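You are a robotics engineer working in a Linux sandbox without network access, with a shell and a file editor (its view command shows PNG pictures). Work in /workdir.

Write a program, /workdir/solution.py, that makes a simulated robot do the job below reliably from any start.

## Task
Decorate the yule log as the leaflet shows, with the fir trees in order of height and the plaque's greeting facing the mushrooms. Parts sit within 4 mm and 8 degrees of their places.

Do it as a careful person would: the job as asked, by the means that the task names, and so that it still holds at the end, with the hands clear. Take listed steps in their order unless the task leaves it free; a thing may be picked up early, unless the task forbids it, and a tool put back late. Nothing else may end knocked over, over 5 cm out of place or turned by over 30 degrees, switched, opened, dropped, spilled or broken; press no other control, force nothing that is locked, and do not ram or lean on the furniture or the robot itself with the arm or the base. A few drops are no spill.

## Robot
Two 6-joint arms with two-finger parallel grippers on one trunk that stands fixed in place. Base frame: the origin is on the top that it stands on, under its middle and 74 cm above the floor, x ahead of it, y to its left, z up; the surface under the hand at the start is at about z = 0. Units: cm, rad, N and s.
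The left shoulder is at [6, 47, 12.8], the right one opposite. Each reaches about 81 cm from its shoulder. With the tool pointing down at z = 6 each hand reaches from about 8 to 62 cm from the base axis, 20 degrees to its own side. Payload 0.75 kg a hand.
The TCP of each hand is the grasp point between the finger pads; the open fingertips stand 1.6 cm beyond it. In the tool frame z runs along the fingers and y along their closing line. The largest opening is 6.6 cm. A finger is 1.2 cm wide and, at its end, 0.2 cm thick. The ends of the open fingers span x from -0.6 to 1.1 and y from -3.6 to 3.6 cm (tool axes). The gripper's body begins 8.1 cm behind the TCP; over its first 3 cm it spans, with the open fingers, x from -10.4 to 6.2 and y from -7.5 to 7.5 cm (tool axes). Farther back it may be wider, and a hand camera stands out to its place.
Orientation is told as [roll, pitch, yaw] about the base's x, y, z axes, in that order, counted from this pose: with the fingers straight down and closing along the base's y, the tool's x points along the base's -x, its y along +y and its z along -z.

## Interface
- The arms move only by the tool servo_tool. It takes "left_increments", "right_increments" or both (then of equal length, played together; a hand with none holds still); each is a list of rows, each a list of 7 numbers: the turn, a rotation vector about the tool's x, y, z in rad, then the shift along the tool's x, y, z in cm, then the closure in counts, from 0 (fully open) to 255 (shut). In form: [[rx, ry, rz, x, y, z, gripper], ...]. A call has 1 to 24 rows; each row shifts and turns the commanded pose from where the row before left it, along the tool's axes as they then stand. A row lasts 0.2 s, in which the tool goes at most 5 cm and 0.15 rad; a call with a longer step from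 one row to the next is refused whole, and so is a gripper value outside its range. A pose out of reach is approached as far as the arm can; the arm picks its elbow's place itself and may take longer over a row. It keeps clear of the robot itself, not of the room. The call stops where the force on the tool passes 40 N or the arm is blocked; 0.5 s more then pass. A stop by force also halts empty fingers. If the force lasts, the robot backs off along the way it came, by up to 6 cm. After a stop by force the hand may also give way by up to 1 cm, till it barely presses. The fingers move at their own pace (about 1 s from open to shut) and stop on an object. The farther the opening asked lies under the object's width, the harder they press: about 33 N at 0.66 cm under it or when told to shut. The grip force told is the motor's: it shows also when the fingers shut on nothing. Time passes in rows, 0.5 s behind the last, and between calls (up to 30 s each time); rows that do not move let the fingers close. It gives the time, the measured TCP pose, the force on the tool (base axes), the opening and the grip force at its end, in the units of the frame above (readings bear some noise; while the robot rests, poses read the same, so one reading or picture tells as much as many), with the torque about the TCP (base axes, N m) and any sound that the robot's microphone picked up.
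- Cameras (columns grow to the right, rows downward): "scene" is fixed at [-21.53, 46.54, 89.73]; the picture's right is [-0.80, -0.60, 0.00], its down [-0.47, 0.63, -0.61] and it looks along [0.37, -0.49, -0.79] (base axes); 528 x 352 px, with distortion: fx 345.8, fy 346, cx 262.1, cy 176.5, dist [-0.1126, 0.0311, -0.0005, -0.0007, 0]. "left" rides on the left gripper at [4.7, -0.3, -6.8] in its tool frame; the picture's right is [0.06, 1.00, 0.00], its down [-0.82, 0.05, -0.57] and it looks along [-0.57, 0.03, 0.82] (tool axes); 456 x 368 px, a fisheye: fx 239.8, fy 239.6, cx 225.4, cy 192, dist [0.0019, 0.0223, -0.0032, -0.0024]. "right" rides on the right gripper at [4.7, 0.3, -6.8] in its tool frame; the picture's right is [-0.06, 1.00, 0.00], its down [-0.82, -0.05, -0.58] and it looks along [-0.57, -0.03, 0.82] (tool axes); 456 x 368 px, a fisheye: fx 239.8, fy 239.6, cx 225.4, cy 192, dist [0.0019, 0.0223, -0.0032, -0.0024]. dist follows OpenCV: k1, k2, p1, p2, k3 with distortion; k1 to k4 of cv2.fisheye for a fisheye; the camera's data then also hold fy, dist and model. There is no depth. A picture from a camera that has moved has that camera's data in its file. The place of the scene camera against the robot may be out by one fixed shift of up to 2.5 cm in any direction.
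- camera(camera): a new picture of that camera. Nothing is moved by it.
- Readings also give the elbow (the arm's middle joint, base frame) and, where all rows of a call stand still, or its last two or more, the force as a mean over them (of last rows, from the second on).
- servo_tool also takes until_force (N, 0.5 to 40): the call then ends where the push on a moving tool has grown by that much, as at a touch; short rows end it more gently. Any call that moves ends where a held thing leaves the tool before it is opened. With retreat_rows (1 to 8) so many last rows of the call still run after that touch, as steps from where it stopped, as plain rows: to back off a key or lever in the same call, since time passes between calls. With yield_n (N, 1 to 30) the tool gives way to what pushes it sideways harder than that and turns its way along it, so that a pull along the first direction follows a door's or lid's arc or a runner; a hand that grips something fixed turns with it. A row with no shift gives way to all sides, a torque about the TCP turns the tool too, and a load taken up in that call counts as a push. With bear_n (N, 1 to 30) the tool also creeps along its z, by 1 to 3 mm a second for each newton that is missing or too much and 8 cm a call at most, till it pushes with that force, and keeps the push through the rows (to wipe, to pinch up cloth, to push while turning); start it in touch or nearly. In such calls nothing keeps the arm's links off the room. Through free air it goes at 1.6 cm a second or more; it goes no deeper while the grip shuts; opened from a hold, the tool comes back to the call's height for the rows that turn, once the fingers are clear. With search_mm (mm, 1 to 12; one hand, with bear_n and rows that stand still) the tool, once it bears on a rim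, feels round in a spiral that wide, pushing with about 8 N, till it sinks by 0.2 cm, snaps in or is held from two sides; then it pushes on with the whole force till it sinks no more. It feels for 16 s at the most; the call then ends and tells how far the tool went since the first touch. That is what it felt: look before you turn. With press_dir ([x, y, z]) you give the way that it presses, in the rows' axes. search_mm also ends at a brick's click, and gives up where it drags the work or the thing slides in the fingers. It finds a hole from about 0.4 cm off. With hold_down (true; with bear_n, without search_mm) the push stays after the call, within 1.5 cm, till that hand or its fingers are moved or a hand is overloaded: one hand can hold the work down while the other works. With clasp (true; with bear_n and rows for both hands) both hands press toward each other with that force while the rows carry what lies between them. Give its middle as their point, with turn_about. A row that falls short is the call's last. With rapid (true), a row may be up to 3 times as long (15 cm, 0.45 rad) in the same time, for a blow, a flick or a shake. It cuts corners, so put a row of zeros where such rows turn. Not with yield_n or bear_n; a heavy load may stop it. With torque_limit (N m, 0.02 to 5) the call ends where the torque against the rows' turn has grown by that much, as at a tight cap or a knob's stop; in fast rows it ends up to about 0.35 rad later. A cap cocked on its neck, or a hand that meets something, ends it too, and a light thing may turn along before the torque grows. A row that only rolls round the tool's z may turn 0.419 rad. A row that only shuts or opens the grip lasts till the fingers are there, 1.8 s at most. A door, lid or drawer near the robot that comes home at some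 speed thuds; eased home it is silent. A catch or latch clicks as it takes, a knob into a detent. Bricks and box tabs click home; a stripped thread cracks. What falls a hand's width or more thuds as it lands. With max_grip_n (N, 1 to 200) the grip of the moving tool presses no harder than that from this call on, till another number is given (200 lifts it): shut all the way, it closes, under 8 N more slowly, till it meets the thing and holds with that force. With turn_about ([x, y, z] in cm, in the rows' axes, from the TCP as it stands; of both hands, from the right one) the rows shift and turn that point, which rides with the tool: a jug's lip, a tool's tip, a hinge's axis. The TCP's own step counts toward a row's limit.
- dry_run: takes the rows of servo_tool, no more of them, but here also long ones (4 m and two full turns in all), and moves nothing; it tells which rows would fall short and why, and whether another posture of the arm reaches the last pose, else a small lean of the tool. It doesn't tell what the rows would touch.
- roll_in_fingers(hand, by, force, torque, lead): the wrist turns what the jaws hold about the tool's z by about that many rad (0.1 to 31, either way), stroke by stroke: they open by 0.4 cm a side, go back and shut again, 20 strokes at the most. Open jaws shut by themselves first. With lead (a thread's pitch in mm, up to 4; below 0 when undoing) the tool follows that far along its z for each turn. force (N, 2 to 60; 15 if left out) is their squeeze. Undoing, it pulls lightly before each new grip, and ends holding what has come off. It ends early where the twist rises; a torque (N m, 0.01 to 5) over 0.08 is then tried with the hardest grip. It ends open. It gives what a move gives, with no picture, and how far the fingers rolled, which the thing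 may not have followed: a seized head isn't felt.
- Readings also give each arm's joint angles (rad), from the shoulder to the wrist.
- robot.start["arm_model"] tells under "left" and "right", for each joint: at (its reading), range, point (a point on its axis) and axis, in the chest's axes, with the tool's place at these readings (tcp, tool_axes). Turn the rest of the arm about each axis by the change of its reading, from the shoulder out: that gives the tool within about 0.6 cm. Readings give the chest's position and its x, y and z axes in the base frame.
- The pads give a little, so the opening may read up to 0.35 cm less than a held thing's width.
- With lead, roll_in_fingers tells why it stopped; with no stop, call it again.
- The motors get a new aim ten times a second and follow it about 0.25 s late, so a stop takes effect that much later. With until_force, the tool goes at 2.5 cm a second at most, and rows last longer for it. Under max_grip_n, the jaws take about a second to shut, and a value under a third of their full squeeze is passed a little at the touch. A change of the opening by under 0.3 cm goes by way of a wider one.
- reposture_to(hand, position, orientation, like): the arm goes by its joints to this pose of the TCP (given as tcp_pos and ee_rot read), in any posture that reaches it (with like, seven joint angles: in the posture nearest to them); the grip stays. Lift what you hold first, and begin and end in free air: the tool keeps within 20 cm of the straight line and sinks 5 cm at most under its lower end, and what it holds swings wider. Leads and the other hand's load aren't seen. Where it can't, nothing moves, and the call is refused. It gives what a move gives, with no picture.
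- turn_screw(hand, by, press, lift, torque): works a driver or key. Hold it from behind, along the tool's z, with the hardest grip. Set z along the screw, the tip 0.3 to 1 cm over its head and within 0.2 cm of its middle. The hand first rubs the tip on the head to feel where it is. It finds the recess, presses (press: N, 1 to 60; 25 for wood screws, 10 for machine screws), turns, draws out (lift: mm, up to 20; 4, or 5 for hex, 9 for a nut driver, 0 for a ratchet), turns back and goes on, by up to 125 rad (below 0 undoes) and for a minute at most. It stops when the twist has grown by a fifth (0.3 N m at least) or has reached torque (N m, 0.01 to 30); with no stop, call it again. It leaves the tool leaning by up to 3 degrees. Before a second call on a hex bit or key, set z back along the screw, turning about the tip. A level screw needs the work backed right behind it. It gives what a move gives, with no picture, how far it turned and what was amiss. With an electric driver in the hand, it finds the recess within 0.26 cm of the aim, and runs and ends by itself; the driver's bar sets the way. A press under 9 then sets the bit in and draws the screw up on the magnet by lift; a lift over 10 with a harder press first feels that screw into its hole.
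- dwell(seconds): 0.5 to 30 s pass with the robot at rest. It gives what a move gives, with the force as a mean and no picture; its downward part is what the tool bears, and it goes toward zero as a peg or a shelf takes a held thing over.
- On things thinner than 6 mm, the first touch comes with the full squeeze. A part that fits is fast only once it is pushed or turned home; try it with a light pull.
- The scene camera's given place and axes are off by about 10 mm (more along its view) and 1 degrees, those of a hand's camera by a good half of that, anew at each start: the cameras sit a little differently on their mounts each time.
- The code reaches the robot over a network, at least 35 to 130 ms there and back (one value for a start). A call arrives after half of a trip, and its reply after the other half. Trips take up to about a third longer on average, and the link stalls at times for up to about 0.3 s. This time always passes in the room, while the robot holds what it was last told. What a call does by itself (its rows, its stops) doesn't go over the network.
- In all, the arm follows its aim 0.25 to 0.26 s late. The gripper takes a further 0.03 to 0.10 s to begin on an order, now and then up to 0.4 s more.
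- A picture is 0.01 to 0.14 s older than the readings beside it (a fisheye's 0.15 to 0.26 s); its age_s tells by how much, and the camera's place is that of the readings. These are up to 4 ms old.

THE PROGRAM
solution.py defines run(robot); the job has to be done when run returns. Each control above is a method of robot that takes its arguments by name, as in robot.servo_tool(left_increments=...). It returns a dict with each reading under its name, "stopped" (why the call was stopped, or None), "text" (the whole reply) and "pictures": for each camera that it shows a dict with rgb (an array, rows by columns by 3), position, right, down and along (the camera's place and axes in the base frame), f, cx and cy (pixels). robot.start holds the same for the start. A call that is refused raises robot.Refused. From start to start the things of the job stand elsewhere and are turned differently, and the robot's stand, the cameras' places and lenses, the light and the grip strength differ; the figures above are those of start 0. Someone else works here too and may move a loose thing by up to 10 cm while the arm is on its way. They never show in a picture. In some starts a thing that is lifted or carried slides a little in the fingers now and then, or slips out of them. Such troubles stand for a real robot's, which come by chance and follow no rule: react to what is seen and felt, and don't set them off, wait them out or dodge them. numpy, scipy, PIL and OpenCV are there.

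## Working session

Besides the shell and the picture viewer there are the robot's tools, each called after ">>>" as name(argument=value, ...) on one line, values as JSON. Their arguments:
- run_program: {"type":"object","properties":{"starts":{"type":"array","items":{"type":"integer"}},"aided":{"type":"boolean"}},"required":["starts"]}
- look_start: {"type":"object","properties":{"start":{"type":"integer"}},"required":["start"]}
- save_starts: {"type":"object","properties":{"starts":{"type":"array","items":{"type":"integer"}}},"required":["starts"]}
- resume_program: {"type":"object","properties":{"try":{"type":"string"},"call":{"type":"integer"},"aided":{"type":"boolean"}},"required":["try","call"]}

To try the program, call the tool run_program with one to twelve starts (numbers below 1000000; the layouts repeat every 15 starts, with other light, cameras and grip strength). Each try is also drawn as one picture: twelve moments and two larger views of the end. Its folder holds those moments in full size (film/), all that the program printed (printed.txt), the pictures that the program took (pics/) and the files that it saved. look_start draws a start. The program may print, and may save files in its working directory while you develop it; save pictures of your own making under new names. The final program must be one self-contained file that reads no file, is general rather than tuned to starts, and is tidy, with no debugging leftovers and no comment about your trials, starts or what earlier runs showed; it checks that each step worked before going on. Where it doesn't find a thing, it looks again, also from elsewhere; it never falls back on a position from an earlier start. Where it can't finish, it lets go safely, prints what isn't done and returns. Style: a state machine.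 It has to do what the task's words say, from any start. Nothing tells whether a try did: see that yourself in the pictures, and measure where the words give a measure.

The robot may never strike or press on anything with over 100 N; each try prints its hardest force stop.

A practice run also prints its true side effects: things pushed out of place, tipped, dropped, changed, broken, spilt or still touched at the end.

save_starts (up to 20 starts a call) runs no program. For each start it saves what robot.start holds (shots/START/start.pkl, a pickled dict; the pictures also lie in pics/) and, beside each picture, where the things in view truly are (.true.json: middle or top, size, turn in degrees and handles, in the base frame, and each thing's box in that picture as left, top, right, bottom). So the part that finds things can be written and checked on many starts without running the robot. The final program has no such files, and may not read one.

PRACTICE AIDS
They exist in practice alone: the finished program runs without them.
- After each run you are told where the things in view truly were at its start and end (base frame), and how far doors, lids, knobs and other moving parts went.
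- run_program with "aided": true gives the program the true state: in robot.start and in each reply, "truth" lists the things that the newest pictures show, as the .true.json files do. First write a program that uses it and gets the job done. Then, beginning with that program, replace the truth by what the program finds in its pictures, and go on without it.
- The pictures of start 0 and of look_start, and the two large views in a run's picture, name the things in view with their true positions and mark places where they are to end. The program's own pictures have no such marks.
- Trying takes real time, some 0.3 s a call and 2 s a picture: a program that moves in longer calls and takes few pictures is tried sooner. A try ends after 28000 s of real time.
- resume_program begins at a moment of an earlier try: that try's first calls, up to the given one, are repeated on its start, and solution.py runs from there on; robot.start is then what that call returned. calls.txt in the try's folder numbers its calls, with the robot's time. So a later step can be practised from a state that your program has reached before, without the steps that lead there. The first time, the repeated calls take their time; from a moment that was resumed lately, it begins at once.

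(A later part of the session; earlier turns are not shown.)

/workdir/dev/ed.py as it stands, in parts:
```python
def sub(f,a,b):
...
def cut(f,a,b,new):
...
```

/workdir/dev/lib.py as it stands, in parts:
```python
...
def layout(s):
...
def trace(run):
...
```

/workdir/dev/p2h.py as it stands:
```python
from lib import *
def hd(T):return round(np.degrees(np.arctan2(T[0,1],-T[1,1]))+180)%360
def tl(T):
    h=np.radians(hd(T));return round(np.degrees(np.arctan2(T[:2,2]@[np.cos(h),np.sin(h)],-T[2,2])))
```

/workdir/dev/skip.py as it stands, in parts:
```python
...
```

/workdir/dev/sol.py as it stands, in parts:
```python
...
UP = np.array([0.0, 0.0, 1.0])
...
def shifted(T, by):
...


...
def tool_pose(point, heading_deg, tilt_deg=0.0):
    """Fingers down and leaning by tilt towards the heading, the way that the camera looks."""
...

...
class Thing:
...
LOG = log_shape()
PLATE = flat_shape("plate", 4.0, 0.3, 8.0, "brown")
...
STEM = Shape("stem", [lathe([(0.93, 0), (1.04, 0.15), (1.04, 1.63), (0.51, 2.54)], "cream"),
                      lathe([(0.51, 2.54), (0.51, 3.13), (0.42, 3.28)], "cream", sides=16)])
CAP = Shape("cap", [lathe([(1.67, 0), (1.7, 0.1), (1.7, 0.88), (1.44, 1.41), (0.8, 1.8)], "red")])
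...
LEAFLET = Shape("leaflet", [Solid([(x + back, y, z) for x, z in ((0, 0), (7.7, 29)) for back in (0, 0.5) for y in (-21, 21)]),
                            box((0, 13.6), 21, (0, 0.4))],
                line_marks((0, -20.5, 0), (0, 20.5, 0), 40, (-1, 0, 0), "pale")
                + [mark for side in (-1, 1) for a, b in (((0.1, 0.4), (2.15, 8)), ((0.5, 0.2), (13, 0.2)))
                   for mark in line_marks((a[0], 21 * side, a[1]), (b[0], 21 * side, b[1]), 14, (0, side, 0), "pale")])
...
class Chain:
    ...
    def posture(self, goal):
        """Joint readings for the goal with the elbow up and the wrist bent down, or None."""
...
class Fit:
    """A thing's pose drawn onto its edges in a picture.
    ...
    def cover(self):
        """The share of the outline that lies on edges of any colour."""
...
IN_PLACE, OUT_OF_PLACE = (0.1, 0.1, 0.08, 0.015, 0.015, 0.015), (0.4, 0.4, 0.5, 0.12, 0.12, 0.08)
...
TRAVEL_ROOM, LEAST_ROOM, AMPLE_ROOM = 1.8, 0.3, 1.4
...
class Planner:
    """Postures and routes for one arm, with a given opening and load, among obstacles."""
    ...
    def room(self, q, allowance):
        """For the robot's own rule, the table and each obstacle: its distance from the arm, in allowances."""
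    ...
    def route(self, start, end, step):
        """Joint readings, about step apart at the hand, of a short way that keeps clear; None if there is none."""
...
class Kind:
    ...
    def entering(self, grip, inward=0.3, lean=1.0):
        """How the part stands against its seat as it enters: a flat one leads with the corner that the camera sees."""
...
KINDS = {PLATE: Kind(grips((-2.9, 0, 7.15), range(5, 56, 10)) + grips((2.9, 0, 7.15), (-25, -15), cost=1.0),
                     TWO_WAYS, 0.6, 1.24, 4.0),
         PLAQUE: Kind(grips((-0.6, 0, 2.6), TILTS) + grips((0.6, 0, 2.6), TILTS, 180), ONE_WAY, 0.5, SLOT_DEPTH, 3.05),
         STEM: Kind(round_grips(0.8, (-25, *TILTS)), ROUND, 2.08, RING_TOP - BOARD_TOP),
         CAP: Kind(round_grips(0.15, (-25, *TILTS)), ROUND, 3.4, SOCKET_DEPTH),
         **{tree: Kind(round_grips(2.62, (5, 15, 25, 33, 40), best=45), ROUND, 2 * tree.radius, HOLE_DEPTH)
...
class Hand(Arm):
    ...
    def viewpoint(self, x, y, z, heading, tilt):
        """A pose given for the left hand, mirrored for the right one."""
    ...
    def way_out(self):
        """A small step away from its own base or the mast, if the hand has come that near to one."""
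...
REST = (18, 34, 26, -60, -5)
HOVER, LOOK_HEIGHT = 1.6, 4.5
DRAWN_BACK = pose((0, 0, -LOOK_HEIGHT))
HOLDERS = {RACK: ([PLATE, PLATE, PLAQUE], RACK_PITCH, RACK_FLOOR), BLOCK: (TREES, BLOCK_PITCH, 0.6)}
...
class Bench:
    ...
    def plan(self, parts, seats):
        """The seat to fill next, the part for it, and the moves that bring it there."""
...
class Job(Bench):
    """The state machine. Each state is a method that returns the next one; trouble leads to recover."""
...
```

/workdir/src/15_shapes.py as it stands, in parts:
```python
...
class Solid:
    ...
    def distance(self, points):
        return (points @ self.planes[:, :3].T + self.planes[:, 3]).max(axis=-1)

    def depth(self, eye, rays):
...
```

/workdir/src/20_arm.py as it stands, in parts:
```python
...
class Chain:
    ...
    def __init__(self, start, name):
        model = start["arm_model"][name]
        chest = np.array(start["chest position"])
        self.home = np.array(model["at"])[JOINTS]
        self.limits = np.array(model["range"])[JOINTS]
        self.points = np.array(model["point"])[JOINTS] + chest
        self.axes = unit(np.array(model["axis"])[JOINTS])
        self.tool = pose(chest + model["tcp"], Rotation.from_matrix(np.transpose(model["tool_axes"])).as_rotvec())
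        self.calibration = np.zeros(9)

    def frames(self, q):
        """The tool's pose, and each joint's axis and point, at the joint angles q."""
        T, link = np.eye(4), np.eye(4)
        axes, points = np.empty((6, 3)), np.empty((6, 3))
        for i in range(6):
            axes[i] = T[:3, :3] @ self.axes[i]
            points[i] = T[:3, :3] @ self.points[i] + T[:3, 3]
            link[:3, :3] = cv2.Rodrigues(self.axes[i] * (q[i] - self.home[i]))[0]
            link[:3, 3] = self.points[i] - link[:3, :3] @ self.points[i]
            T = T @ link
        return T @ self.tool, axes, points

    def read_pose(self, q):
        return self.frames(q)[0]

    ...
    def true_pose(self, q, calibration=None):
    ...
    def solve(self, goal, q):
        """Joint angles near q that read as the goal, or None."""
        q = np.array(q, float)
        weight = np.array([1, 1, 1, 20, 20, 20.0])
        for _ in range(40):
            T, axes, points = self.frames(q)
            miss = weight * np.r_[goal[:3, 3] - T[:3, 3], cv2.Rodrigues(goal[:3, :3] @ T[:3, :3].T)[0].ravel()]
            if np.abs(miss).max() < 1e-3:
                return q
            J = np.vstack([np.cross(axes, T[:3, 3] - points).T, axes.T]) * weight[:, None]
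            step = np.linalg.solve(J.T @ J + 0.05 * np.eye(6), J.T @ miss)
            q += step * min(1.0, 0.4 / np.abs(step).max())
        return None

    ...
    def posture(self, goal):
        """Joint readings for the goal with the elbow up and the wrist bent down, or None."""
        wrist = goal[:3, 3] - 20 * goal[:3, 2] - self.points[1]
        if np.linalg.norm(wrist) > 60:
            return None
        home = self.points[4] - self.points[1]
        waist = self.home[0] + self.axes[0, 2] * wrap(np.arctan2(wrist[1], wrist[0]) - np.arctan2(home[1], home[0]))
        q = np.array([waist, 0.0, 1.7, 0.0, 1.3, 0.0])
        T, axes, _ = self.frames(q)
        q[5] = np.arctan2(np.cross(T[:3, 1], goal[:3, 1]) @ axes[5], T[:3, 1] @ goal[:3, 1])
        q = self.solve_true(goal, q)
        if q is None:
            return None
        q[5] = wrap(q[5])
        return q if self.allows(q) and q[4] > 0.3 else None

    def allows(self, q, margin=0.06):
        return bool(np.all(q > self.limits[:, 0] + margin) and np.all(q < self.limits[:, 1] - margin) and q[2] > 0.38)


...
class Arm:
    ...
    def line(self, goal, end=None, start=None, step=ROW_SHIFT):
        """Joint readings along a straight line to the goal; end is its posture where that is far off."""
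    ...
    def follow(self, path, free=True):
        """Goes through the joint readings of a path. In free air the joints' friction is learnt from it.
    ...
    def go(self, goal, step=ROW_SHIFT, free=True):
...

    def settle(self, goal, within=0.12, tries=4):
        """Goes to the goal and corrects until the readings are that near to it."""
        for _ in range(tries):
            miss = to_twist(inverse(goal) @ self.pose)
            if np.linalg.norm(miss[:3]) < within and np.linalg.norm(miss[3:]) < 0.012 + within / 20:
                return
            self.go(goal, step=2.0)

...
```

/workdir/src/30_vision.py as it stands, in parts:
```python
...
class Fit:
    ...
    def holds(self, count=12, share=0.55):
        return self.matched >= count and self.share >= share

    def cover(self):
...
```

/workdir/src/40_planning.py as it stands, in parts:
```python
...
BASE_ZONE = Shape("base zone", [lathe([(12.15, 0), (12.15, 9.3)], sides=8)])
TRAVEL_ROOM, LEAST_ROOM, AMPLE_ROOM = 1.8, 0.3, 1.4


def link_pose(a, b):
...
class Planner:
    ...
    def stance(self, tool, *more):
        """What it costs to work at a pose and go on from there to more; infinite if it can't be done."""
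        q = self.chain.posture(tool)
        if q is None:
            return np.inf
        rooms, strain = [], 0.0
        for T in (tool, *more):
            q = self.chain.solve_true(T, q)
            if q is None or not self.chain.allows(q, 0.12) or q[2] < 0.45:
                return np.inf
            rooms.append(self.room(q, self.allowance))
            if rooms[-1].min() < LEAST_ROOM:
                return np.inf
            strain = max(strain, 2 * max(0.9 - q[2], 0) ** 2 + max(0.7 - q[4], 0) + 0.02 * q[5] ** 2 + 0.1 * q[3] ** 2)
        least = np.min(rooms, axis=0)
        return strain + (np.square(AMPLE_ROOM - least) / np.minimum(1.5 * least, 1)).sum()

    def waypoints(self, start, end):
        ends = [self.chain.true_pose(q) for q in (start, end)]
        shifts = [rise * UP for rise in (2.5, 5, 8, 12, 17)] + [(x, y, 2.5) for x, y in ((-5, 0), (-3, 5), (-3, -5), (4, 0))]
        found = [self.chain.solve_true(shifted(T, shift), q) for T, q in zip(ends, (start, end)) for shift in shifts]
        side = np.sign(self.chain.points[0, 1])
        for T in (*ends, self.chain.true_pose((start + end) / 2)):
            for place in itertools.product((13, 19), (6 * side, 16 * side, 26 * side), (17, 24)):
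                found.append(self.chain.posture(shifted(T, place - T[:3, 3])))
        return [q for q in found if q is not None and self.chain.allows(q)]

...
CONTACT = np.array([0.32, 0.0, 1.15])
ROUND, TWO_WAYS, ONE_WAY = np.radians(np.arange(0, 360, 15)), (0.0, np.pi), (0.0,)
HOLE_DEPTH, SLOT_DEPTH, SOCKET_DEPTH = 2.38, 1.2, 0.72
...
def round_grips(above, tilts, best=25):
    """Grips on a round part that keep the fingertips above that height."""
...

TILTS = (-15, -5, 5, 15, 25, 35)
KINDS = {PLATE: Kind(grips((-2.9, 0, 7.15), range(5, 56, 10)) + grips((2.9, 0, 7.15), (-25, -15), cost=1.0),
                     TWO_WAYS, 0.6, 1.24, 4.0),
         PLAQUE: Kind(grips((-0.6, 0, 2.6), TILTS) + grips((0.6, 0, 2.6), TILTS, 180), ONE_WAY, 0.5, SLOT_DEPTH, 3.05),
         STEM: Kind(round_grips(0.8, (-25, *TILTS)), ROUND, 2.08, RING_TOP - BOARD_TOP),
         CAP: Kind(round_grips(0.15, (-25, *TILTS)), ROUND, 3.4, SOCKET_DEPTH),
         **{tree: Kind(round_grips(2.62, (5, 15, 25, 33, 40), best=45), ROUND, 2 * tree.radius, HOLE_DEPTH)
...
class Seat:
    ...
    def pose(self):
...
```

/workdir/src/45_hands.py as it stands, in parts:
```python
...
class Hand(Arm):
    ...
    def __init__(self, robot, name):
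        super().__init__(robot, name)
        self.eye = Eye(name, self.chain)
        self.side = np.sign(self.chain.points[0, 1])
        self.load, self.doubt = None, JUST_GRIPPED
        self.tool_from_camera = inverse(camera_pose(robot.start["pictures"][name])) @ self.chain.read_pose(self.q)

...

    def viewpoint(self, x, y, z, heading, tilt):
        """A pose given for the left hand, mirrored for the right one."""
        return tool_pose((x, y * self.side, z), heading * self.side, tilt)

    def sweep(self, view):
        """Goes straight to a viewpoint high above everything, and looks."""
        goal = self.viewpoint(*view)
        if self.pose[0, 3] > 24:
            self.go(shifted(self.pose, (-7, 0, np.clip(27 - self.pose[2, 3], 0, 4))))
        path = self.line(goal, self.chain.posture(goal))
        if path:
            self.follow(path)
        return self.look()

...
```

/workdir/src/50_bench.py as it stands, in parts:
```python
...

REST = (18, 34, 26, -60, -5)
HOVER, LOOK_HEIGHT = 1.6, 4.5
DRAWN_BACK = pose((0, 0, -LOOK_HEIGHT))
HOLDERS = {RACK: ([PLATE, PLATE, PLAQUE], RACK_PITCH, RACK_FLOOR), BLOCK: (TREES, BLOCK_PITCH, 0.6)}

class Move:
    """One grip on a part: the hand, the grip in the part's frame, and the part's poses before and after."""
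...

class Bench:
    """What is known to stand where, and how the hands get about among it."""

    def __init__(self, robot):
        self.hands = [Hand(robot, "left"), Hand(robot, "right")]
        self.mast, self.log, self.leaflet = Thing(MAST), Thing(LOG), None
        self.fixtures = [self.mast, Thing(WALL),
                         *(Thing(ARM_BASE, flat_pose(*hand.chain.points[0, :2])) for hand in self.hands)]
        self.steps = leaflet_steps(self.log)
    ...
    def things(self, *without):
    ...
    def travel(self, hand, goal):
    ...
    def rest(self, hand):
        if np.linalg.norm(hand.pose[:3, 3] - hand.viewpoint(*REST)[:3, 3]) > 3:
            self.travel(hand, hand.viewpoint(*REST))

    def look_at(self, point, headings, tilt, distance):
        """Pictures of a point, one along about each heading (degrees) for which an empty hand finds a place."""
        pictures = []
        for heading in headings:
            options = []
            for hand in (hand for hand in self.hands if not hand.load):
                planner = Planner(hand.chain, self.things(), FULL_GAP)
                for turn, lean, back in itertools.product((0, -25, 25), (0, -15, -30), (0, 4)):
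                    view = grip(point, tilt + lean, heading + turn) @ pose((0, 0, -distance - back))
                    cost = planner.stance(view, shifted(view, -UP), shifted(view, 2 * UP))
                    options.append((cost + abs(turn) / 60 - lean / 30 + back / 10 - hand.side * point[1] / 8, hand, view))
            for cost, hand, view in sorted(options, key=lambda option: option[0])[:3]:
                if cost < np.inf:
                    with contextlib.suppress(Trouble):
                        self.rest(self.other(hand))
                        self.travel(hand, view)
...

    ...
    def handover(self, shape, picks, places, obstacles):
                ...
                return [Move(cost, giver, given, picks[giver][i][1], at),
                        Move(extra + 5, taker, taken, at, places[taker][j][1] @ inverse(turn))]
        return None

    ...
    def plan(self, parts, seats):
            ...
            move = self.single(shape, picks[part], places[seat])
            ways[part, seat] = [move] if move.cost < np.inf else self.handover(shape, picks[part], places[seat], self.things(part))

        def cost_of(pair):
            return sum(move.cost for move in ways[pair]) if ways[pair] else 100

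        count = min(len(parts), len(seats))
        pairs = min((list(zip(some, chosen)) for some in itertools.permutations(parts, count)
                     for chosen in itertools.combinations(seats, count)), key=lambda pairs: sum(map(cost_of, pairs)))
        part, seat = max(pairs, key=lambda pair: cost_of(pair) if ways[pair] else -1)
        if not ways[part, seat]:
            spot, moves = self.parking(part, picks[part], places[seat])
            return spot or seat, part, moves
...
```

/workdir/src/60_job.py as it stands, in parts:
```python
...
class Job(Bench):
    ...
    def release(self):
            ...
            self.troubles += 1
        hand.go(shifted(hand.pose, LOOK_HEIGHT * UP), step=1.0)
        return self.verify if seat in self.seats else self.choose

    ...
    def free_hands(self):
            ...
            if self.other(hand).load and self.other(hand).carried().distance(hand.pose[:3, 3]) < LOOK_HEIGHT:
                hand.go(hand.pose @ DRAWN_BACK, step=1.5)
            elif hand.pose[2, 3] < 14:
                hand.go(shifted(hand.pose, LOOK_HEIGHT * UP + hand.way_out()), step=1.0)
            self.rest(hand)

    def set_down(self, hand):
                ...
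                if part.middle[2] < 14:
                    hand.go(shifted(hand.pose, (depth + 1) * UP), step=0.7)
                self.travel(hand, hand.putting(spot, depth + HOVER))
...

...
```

View /workdir/view/a.png

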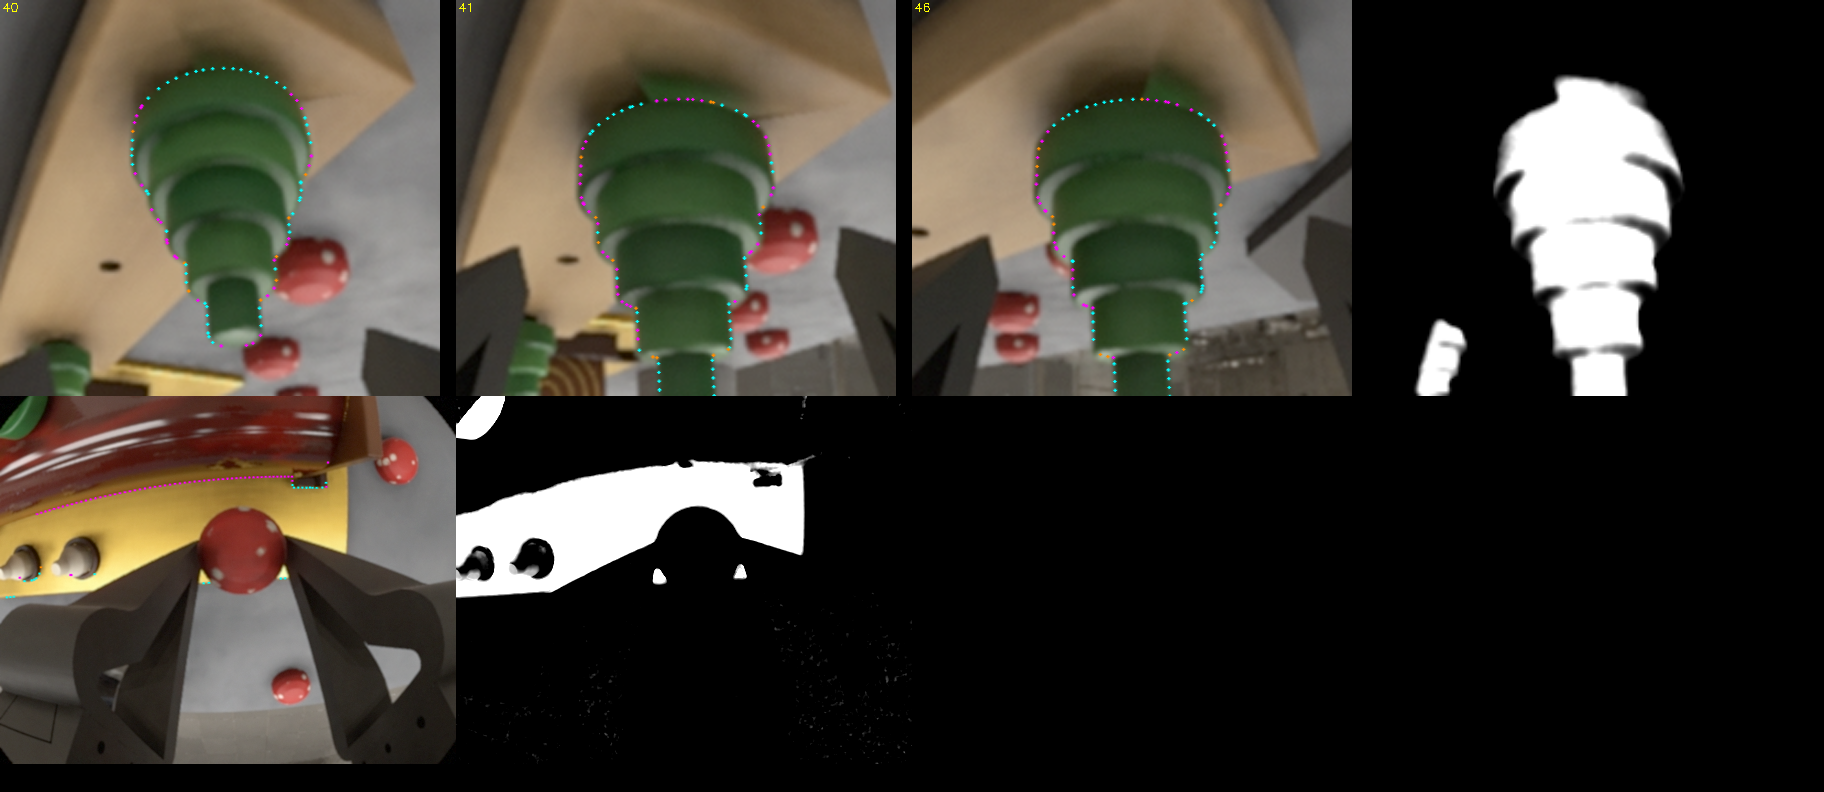

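```bash
cd /workdir/dev && cat > v2.py <<'E'
from lib import *
import os
for f in sorted(glob.glob('/workdir/runs/019*/log.pkl')):
    run=f.split('/')[-2];P=trace(run);out=[]
    for n,p in enumerate(P):
        st=p.d['state']
        if st=='fetch' and not p.load and p.fits:
            t=p.fits[0];o=p.things;F=Fit(p,t,IN_PLACE,(2,),o)
        elif st in('carry','insert','verify'):
            L=[t for t in p.fits if t.shape is LOG]
            if not L: continue
            t=L[-1];o=[x for x in p.things if x.shape is not LOG]+([p.load] if p.load else []);F=Fit(p,t,(.02,.02,.02,.001,.001,.001),(2,),o)
        else: continue
        if F.share<.72: out.append(f'{n}{t.shape.kind} {F.share:.2f}/{F.cover():.2f}({F.expected})')
    print(run,'; '.join(out))
E
python v2.py
```

```text
019_start21 54plaque 0.70/0.89(97); 55plaque 0.71/0.86(117); 66log 0.71/0.75(326)
019_start24 
019_start27 
019_start29 40tree 0.54/0.91(76); 41tree 0.59/0.89(88); 47tree 0.65/0.94(68)
019_start44 40tree 0.61/0.93(85); 41tree 0.52/0.84(101); 45tree 0.60/0.95(78); 46tree 0.56/0.83(103); 56tree 0.69/0.90(62); 57tree 0.62/0.91(79); 104log 0.70/0.74(237)
019_start45 40tree 0.71/0.96(77); 41tree 0.58/0.95(97); 47tree 0.60/0.96(75); 54plaque 0.71/0.98(84); 81log 0.45/0.94(154); 94cap 0.00/0.00(48)
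019_start46 41tree 0.69/0.96(111)
019_start47 70log 0.71/0.76(248)
019_start48 41tree 0.71/0.96(99)
019_start49 35tree 0.70/0.95(132); 41tree 0.70/0.98(107); 70log 0.55/0.95(194); 71log 0.63/0.96(230)
019_start50 
019_start7 41tree 0.62/0.89(99); 47tree 0.67/0.78(78)
```

```bash
cd /workdir/dev && python - <<'E'
from ed import *
sub('src/30_vision.py','''        return self.matched >= count and self.share >= share
''','''        """Whether enough of the outline lies on edges of its colour; where sheen spoils that, other edges count too."""
        return self.matched >= count and (self.share >= share or (self.share >= 0.6 * share and self.cover() > 0.8))
''')
sub('src/20_arm.py','''    def settle(self''','''    def draw_off(self, by):
        """Shifts the tool by that much, or by as much of it as the arm reaches."""
        for share in (1.0, 0.6, 0.3):
            if path := self.line(shifted(self.pose, share * by), step=0.8):
                return self.follow(path)

    def settle(self''')
sub('src/60_job.py','''        hand.go(shifted(hand.pose, LOOK_HEIGHT * UP), step=1.0)
        return self.verify''','''        hand.draw_off(LOOK_HEIGHT * UP)
        return self.verify''')
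sub('src/60_job.py','''                hand.go(hand.pose @ DRAWN_BACK, step=1.5)
            elif hand.pose[2, 3] < 14:
                hand.go(shifted(hand.pose, LOOK_HEIGHT * UP + hand.way_out()), step=1.0)''','''                hand.draw_off(-LOOK_HEIGHT * hand.pose[:3, 2])
            elif hand.pose[2, 3] < 14:
                hand.draw_off(LOOK_HEIGHT * UP + hand.way_out())''')
sub('src/60_job.py','''                    hand.go(shifted(hand.pose, (depth + 1) * UP), step=0.7)''','''                    hand.draw_off((depth + 1) * UP)''')
sub('src/40_planning.py','np.arange(0, 360, 15)), (0.0','np.arange(0, 360, 10)), (0.0')
sub('src/40_planning.py','''TILTS = (-15, -5, 5, 15, 25, 35)
''','''TILTS, FINE_TILTS = (-15, -5, 5, 15, 25, 35), (-25, -15, -5, 1, 5, 9, 15, 25, 35)
''')
sub('src/40_planning.py','round_grips(0.8, (-25, *TILTS))','round_grips(0.8, FINE_TILTS)')
sub('src/40_planning.py','round_grips(0.15, (-25, *TILTS))','round_grips(0.15, FINE_TILTS)')
E
cd .. && ./build.sh dev/trace.py dev/skip.py && cd dev && (python p2.py 0 1 2 3 4 5 6 7 > /tmp/a.txt & python p2.py 8 9 10 11 12 13 14 > /tmp/b.txt; wait; cat /tmp/a.txt /tmp/b.txt | cut -c1-170)
```

```text
Still running in the background as job /tmp/bash_jobs.1000/c73f74fbde03 (pid 7190).
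```

```bash
cat /tmp/bash_jobs.1000/c73f74fbde03/std*
```

```text
== start 0 16
  right end plate left c0.6 t55 h35->240 | right c5.2 t35 h60->0 [15. -5.] [12, 25, 9, 11, 16] 
  right cap right c3.0 t-15 h102->170  [9, 13] 
157.7
== start 1 16
  right end plate left c0.6 t55 h14->240 | right c5.2 t35 h60->0 [15. -5.] [11, 25, 9, 11, 16] 
150.4
== start 2 16
  right end plate left c0.6 t55 h6->240 | right c5.2 t35 h60->0 [19. -5.] [12, 25, 8, 11, 16] 
153.6
== start 3 16
  right end plate left c0.9 t35 h21->0  [10] the left arm finds no clear way
161.0
== start 4 16
  right end plate left c0.6 t55 h8->240 | right c5.2 t35 h60->0 [19. -5.] [12, 26, 8, 11, 16] 
142.3
== start 5 16
  right end plate left c0.6 t55 h191->240 | right c5.2 t35 h60->0 [15. -5.] [12, 23, 9, 11, 16] 
149.2
== start 6 16
  right end plate left c1.3 t35 h31->0  [10] the left arm finds no clear way
  plaque left c1.7 t5 h211->31  [12, 12, 27]  PARKED
147.3
== start 7 16
  right end plate left c0.9 t-25 h357->60 | right c5.1 t35 h60->0 [19.  5.] [5, 19, 11, 10, 18] 
134.3
== start 8 16
  right end plate left c0.9 t-25 h358->60 | right c5.1 t35 h60->0 [19. -5.] [7, 26, 8, 13, 17] 
151.1
== start 9 16
  right end plate left c0.6 t55 h21->240 | right c5.2 t35 h60->0 [15. -5.] [11, 25, 9, 11, 15] 
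  plaque left c0.5 t5 h201->21  [11, 9, 21]  PARKED
162.2
== start 10 16
  right end plate left c0.6 t55 h180->240 | right c5.2 t35 h60->0 [15. -5.] [12, 22, 9, 11, 15] 
159.8
== start 11 16
  right end plate left c0.6 t55 h198->240 | right c5.2 t35 h60->0 [15. -5.] [12, 24, 9, 11, 15] 
177.9
== start 12 16
  right end plate left c0.7 t55 h339->240 | right c5.2 t35 h60->0 [15. -5.] [11, 24, 9, 11, 16] 
  left cap right c4.6 t-25 h66->180  [17, 7, 24] 
  right cap right c1.4 t35 h246->350  [] the right arm finds no clear way
147.4
== start 13 16
  right end plate left c0.6 t55 h9->240 | right c5.2 t35 h60->0 [15. -5.] [12, 25, 9, 11, 16] 
149.1
== start 14 16
  right end plate left c0.6 t55 h32->240 | right c5.2 t35 h60->0 [15. -5.] [12, 26, 9, 11, 15] 
  plaque left c3.1 t5 h32->270  [11, 8, 23] 
144.3
```

```bash
cd /workdir/dev && cat > p12.py <<'E'
from lib import *
import cProfile,pstats
class R:pass
st,T=layout(3);r=R();r.start=st;j=Job(r)
j.log.pose=[t for t in T if t.shape is LOG][0].pose;j.leaflet=[t for t in T if t.shape is LEAFLET][0];j.holders=[t for t in T if t.shape in HOLDERS];j.loose=[t for t in T if t.shape in KINDS]
for h in j.hands:h.q=h.chain.posture(h.viewpoint(*REST))
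seat,part,moves=j.plan([p for p in j.loose if p.shape is PLATE],j.steps[0]);m=moves[0];k=KINDS[PLATE];h=m.hand
for g in (shifted(m.target,seat.aside+(k.depth+HOVER)*UP)@m.grip,shifted(m.target@k.entering(m.grip),seat.aside+(k.depth+HOVER)*UP)@m.grip,m.target@m.grip):
    print(h.chain.posture(g),np.linalg.norm(g[:3,3]-20*g[:3,2]-h.chain.points[1]))
cProfile.run('j.plan([p for p in j.loose if p.shape is STEM],j.steps[5])','/tmp/prof');pstats.Stats('/tmp/prof').sort_stats('tottime').print_stats(12)
E
python p12.py | cut -c1-150
```

```text
None 60.02017396548245
[ 1.64  0.98  0.52 -0.73  1.67  1.58] 59.788550987834725
[ 1.6   0.89  0.73 -0.61  1.55  1.62] 58.47167499680115
Wed Dec 23 00:23:34 2026    /tmp/prof

         5905472 function calls (5886515 primitive calls) in 47.628 seconds

   Ordered by: internal time
   List reduced from 139 to 12 due to restriction <12>

   ncalls  tottime  percall  cumtime  percall filename:lineno(function)
   251834    8.098    0.000    8.098    0.000 {method 'reduce' of 'numpy.ufunc' objects}
    41417    7.375    0.000   12.519    0.000 /workdir/dev/sol.py:322(frames)
    80830    5.435    0.000   12.480    0.000 /workdir/dev/sol.py:107(distance)
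   273461    5.312    0.000    5.312    0.000 {Rodrigues}
     3638    3.155    0.001   26.816    0.007 /workdir/dev/sol.py:1060(room)
    97886    1.753    0.000    1.825    0.000 /workdir/dev/sol.py:52(apply)
     6458    1.565    0.000   14.593    0.002 /workdir/dev/sol.py:354(solve)
    65024    1.272    0.000    1.272    0.000 {built-in method numpy._core._multiarray_umath.c_einsum}
```

```bash
cd /workdir/dev && python - <<'E'
from ed import *
sub('src/15_shapes.py','''        return (points @ self.planes[:, :3].T + self.planes[:, 3]).max(axis=-1)
''','''        heights = self.planes[:, :3] @ np.atleast_2d(points).T + self.planes[:, 3:]
        return heights.max(axis=0).reshape(np.shape(points)[:-1])
''')
sub('src/20_arm.py','''        self.calibration = np.zeros(9)
''','''        self.calibration = np.zeros(9)
        self.screws = np.zeros((6, 4, 4))
        self.screws[:, :3, :3] = np.cross(np.eye(3), self.axes[:, None])
        self.screws[:, :3, 3] = np.cross(self.points, self.axes)
''')
cut('src/20_arm.py','''        T, link = np.eye(4), np.eye(4)
''','''    def read_pose''','''        turns = (q - self.home)[:, None, None]
        links = np.eye(4) + np.sin(turns) * self.screws + (1 - np.cos(turns)) * self.screws @ self.screws
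        links = np.array(list(itertools.accumulate(links, np.dot)))
        axes, points = ((links[:, :3, :3] @ vectors[..., None])[..., 0] for vectors in (self.axes, self.points))
        return links[5] @ self.tool, axes, points + links[:, :3, 3]

''')
sub('src/20_arm.py','np.linalg.norm(wrist) > 60:','np.linalg.norm(wrist) > 61:')
sub('src/20_arm.py','''            J = np.vstack([np.cross(axes, T[:3, 3] - points).T, axes.T]) * weight[:, None]''','''            J = np.hstack([np.cross(axes, T[:3, 3] - points), axes]).T * weight[:, None]''')
sub('src/40_planning.py','''            strain = max(strain, 2 * max(0.9 - q[2], 0) ** 2 + max(0.7 - q[4], 0) + 0.02 * q[5] ** 2 + 0.1 * q[3] ** 2)
''','''            stretch = 2 * max(0.9 - q[2], 0) ** 2 + (max(0.72 - q[2], 0) / 0.07) ** 2
            strain = max(strain, stretch + max(0.7 - q[4], 0) + 0.02 * q[5] ** 2 + 0.1 * q[3] ** 2)
''')
sub('src/50_bench.py','''            ways[part, seat] = [move] if move.cost < np.inf else self.handover(shape, picks[part], places[seat], self.things(part))
''','''            passed = self.handover(shape, picks[part], places[seat], self.things(part)) if move.cost > HANDOVER_COST else None
            ways[part, seat] = min(passed, [move], key=cost_of)
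''')
sub('src/50_bench.py','''
        def cost_of(pair):
            return sum(move.cost for move in ways[pair]) if ways[pair] else 100

        count = min(len(parts), len(seats))
        pairs = min((list(zip(some, chosen)) for some in itertools.permutations(parts, count)
                     for chosen in itertools.combinations(seats, count)), key=lambda pairs: sum(map(cost_of, pairs)))
        part, seat = max(pairs, key=lambda pair: cost_of(pair) if ways[pair] else -1)
''','''        count = min(len(parts), len(seats))
        pairs = min((list(zip(some, chosen)) for some in itertools.permutations(parts, count)
                     for chosen in itertools.combinations(seats, count)),
                    key=lambda pairs: sum(cost_of(ways[pair]) for pair in pairs))
        part, seat = max(pairs, key=lambda pair: cost_of(ways[pair]) if ways[pair] else -1)
''')
sub('src/50_bench.py','Move(extra + 5, taker','Move(extra + HANDOVER_COST, taker')
sub('src/50_bench.py','''HOVER, LOOK_HEIGHT = 1.6, 4.5
''','''HOVER, LOOK_HEIGHT = 1.6, 4.5
HANDOVER_COST, HOPELESS = 5, 100
''')
sub('src/50_bench.py','''class Bench:''','''def cost_of(moves):
    return sum(move.cost for move in moves) if moves else HOPELESS


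class Bench:''')
E
cd .. && ./build.sh dev/trace.py dev/skip.py && cd dev && python p12.py | cut -c1-150
```

```text
[ 1.    0.25  1.56  1.    1.05 -1.5 ] 47.07715406547678
[ 0.96  0.24  1.64  1.17  1.05 -1.66] 45.46253536966696
[ 0.98  0.25  1.65  1.05  1.01 -1.6 ] 45.21350129661273
Wed Dec 23 00:24:34 2026    /tmp/prof

         6677768 function calls (6657445 primitive calls) in 27.971 seconds

   Ordered by: internal time
   List reduced from 148 to 12 due to restriction <12>

   ncalls  tottime  percall  cumtime  percall filename:lineno(function)
    80899    3.362    0.000    4.736    0.000 /workdir/dev/sol.py:107(distance)
     3641    2.845    0.001   15.221    0.004 /workdir/dev/sol.py:1060(room)
    42933    2.675    0.000    3.788    0.000 /workdir/dev/sol.py:326(frames)
   254857    1.716    0.000    1.716    0.000 {method 'reduce' of 'numpy.ufunc' objects}
    97964    1.506    0.000    1.562    0.000 /workdir/dev/sol.py:52(apply)
     6531    1.393    0.000    9.549    0.001 /workdir/dev/sol.py:354(solve)
    65075    1.171    0.000    1.171    0.000 {built-in method numpy._core._multiarray_umath.c_einsum}
    26369    1.167    0.000    1.167    0.000 {Rodrigues}
```

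```bash
cd /workdir/dev && (python p2.py 12 > /tmp/a.txt & python p2.py 3 > /tmp/b.txt; wait; cat /tmp/a.txt /tmp/b.txt | cut -c1-170)
```

```text
== start 12 16
  right end plate left c0.7 t55 h339->240 | right c5.2 t35 h60->0 [15. -5.] [11, 24, 9, 11, 16] 
  left end plate left c0.2 t25 h339->0  [10, 6, 12] 
  tall fir tree right c0.6 t40 h173->110  [9, 12, 23] 
  medium fir tree right c0.6 t40 h143->110  [19, 22] 
  small fir tree right c0.6 t40 h293->110  [20, 24] 
  plaque left c0.1 t15 h339->270  [11, 8, 20] 
  middle stem left c1.1 t9 h219->330  [14, 19] 
  left stem left c1.0 t15 h305->0  [12, 9] 
  right stem left c0.6 t25 h106->330  [21, 29] 
  left cap right c4.6 t-25 h66->180  [17, 7, 24] 
  right cap right c1.4 t35 h246->350  [] the right arm finds no clear way
  middle cap right c1.1 t9 h42->30  [7, 16] 
85.5
== start 3 16
  right end plate left c0.6 t55 h21->240 | right c5.2 t35 h60->0 [19. -5.] [11, 25, 8, 11, 12] 
  left end plate left c0.2 t25 h21->0  [10, 8, 12] 
  tall fir tree right c0.5 t33 h276->70  [9, 13, 23] 
  medium fir tree right c0.5 t40 h256->110  [18, 25] 
  small fir tree right c0.6 t40 h306->110  [19, 23] 
  plaque left c0.4 t15 h21->270  [12, 8, 24] 
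  middle stem left c0.5 t15 h348->350  [12, 11] 
  left stem left c0.4 t25 h114->340  [20, 30] 
  right stem left c0.4 t15 h210->0  [15, 23] 
  middle cap right c0.9 t15 h357->50  [15, 10, 18] 
  right cap right c0.9 t15 h146->10  [13, 23] 
  left cap right c0.9 t25 h245->40  [20, 24] 
72.2
```

```bash
cd /workdir/dev && cat > p13.py <<'E'
from lib import *
from p2h import hd,tl
class R:pass
st,T=layout(12);r=R();r.start=st;j=Job(r)
j.log.pose=[t for t in T if t.shape is LOG][0].pose;j.leaflet=[t for t in T if t.shape is LEAFLET][0];j.holders=[t for t in T if t.shape in HOLDERS];j.loose=[t for t in T if t.shape is CAP]
for s in j.seats[:9]: s.part=Thing(s.shape,s.pose)
for h in j.hands:h.q=h.chain.posture(h.viewpoint(*REST));h.follow=(lambda h:lambda p:setattr(h,'q',p[-1]))(h)
seat,part,moves=j.plan(j.loose,j.steps[6]);m=moves[0];h=m.hand;j.loose.remove(part);seat.part=Thing(CAP,seat.pose);h.gap=4.4
h.q=h.chain.posture(shifted(m.target@m.grip,4.5*UP));print(h.q,h.pose[:3,3],hd(h.pose),tl(h.pose))
seat,part,moves=j.plan(j.loose,[s for s in j.steps[6] if not s.part]);m=moves[0];g=shifted(m.source@m.grip,4.5*UP);end=h.chain.posture(g);print(end,g[:3,3],hd(g),tl(g))
for gap in(4.4,5.6):
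    ob=j.things();P=Planner(h.chain,ob,gap)
    for q in(h.q,end): print({n:round(float(v),2) for n,v in zip(['zone','table']+[t.shape.kind+str(i) for i,t in enumerate(ob)],P.room(q,TRAVEL_ROOM)) if v<1.3})
    rest=h.chain.posture(h.viewpoint(*REST));print([P.route(a,b,3.5) is not None for a,b in((h.q,end),(h.q,rest),(rest,end))])
E
python p13.py
```

```text
[ 1.64  0.69  1.02 -0.44  1.47 -1.45] [10.69  6.31  9.55] 180 -25
[ 1.49 -0.11  2.43  0.2   1.41 -2.89] [  3.26 -32.84   6.45] 246 35
{'zone': 1.15, 'mast0': 0.66}
{'zone': 1.05}
[False, True, True]
{'zone': 1.15, 'mast0': 0.66}
{'zone': 0.88}
[False, True, True]
```

```bash
cd /workdir/dev && python - <<'E'
from ed import *
sub('src/50_bench.py','''REST = (18, 34, 26, -60, -5)
''','')
sub('src/40_planning.py','''TRAVEL_ROOM, LEAST_ROOM, AMPLE_ROOM = 1.8, 0.3, 1.4
''','''TRAVEL_ROOM, LEAST_ROOM, AMPLE_ROOM = 1.8, 0.3, 1.4
REST = (18, 34, 26, -60, -5)
''')
sub('src/40_planning.py','''        side = np.sign(self.chain.points[0, 1])
        for T in (*ends, self.chain.true_pose((start + end) / 2)):
            for place in itertools.product((13, 19), (6 * side, 16 * side, 26 * side), (17, 24)):
''','''        rest = self.chain.viewpoint(*REST)
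        found.append(self.chain.posture(rest))
        for T in (*ends, self.chain.true_pose((start + end) / 2), rest):
            for place in itertools.product((13, 19), self.chain.side * np.array([6, 16, 26]), (17, 24)):
''')
cut('src/45_hands.py','''    def viewpoint(self''','''    def sweep(''','')
sub('src/45_hands.py','''        self.side = np.sign(self.chain.points[0, 1])
''','')
sub('src/45_hands.py','self.viewpoint(*view)','self.chain.viewpoint(*view)')
sub('src/20_arm.py','''        self.calibration = np.zeros(9)
''','''        self.side, self.calibration = np.sign(self.points[0, 1]), np.zeros(9)
''')
sub('src/20_arm.py','''    def allows(self''','''    def viewpoint(self, x, y, z, heading, tilt):
        """A pose given for the left arm, mirrored for the right one."""
        return tool_pose((x, y * self.side, z), heading * self.side, tilt)

    def allows(self''')
sub('src/50_bench.py','''        if np.linalg.norm(hand.pose[:3, 3] - hand.viewpoint(*REST)[:3, 3]) > 3:
            self.travel(hand, hand.viewpoint(*REST))
''','''        rest = hand.chain.viewpoint(*REST)
        if np.linalg.norm(hand.pose[:3, 3] - rest[:3, 3]) > 3:
            self.travel(hand, rest)
''')
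sub('src/50_bench.py','hand.side * point[1]','hand.chain.side * point[1]')
E
sed -i 's/h\.viewpoint/h.chain.viewpoint/g' p2.py p12.py p13.py; grep -n "\.side\b\|viewpoint" ../src/*.py; cd .. && ./build.sh dev/trace.py dev/skip.py && cd dev && python p13.py
```

```text
../src/20_arm.py:22:        self.side, self.calibration = np.sign(self.points[0, 1]), np.zeros(9)
../src/20_arm.py:90:    def viewpoint(self, x, y, z, heading, tilt):
../src/20_arm.py:92:        return tool_pose((x, y * self.side, z), heading * self.side, tilt)
../src/40_planning.py:75:        rest = self.chain.viewpoint(*REST)
../src/40_planning.py:78:            for place in itertools.product((13, 19), self.chain.side * np.array([6, 16, 26]), (17, 24)):
../src/45_hands.py:31:        """Goes straight to a viewpoint high above everything, and looks."""
../src/45_hands.py:32:        goal = self.chain.viewpoint(*view)
../src/50_bench.py:99:        rest = hand.chain.viewpoint(*REST)
../src/50_bench.py:113:                    options.append((cost + abs(turn) / 60 - lean / 30 + back / 10 - hand.chain.side * point[1] / 8, hand, view))
[ 1.64  0.69  1.02 -0.44  1.47 -1.45] [10.69  6.31  9.55] 180 -25
[ 1.49 -0.11  2.43  0.2   1.41 -2.89] [  3.26 -32.84   6.45] 246 35
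{'zone': 1.15, 'mast0': 0.66}
{'zone': 1.05}
[True, True, True]
{'zone': 1.15, 'mast0': 0.66}
{'zone': 0.88}
[True, True, True]
```

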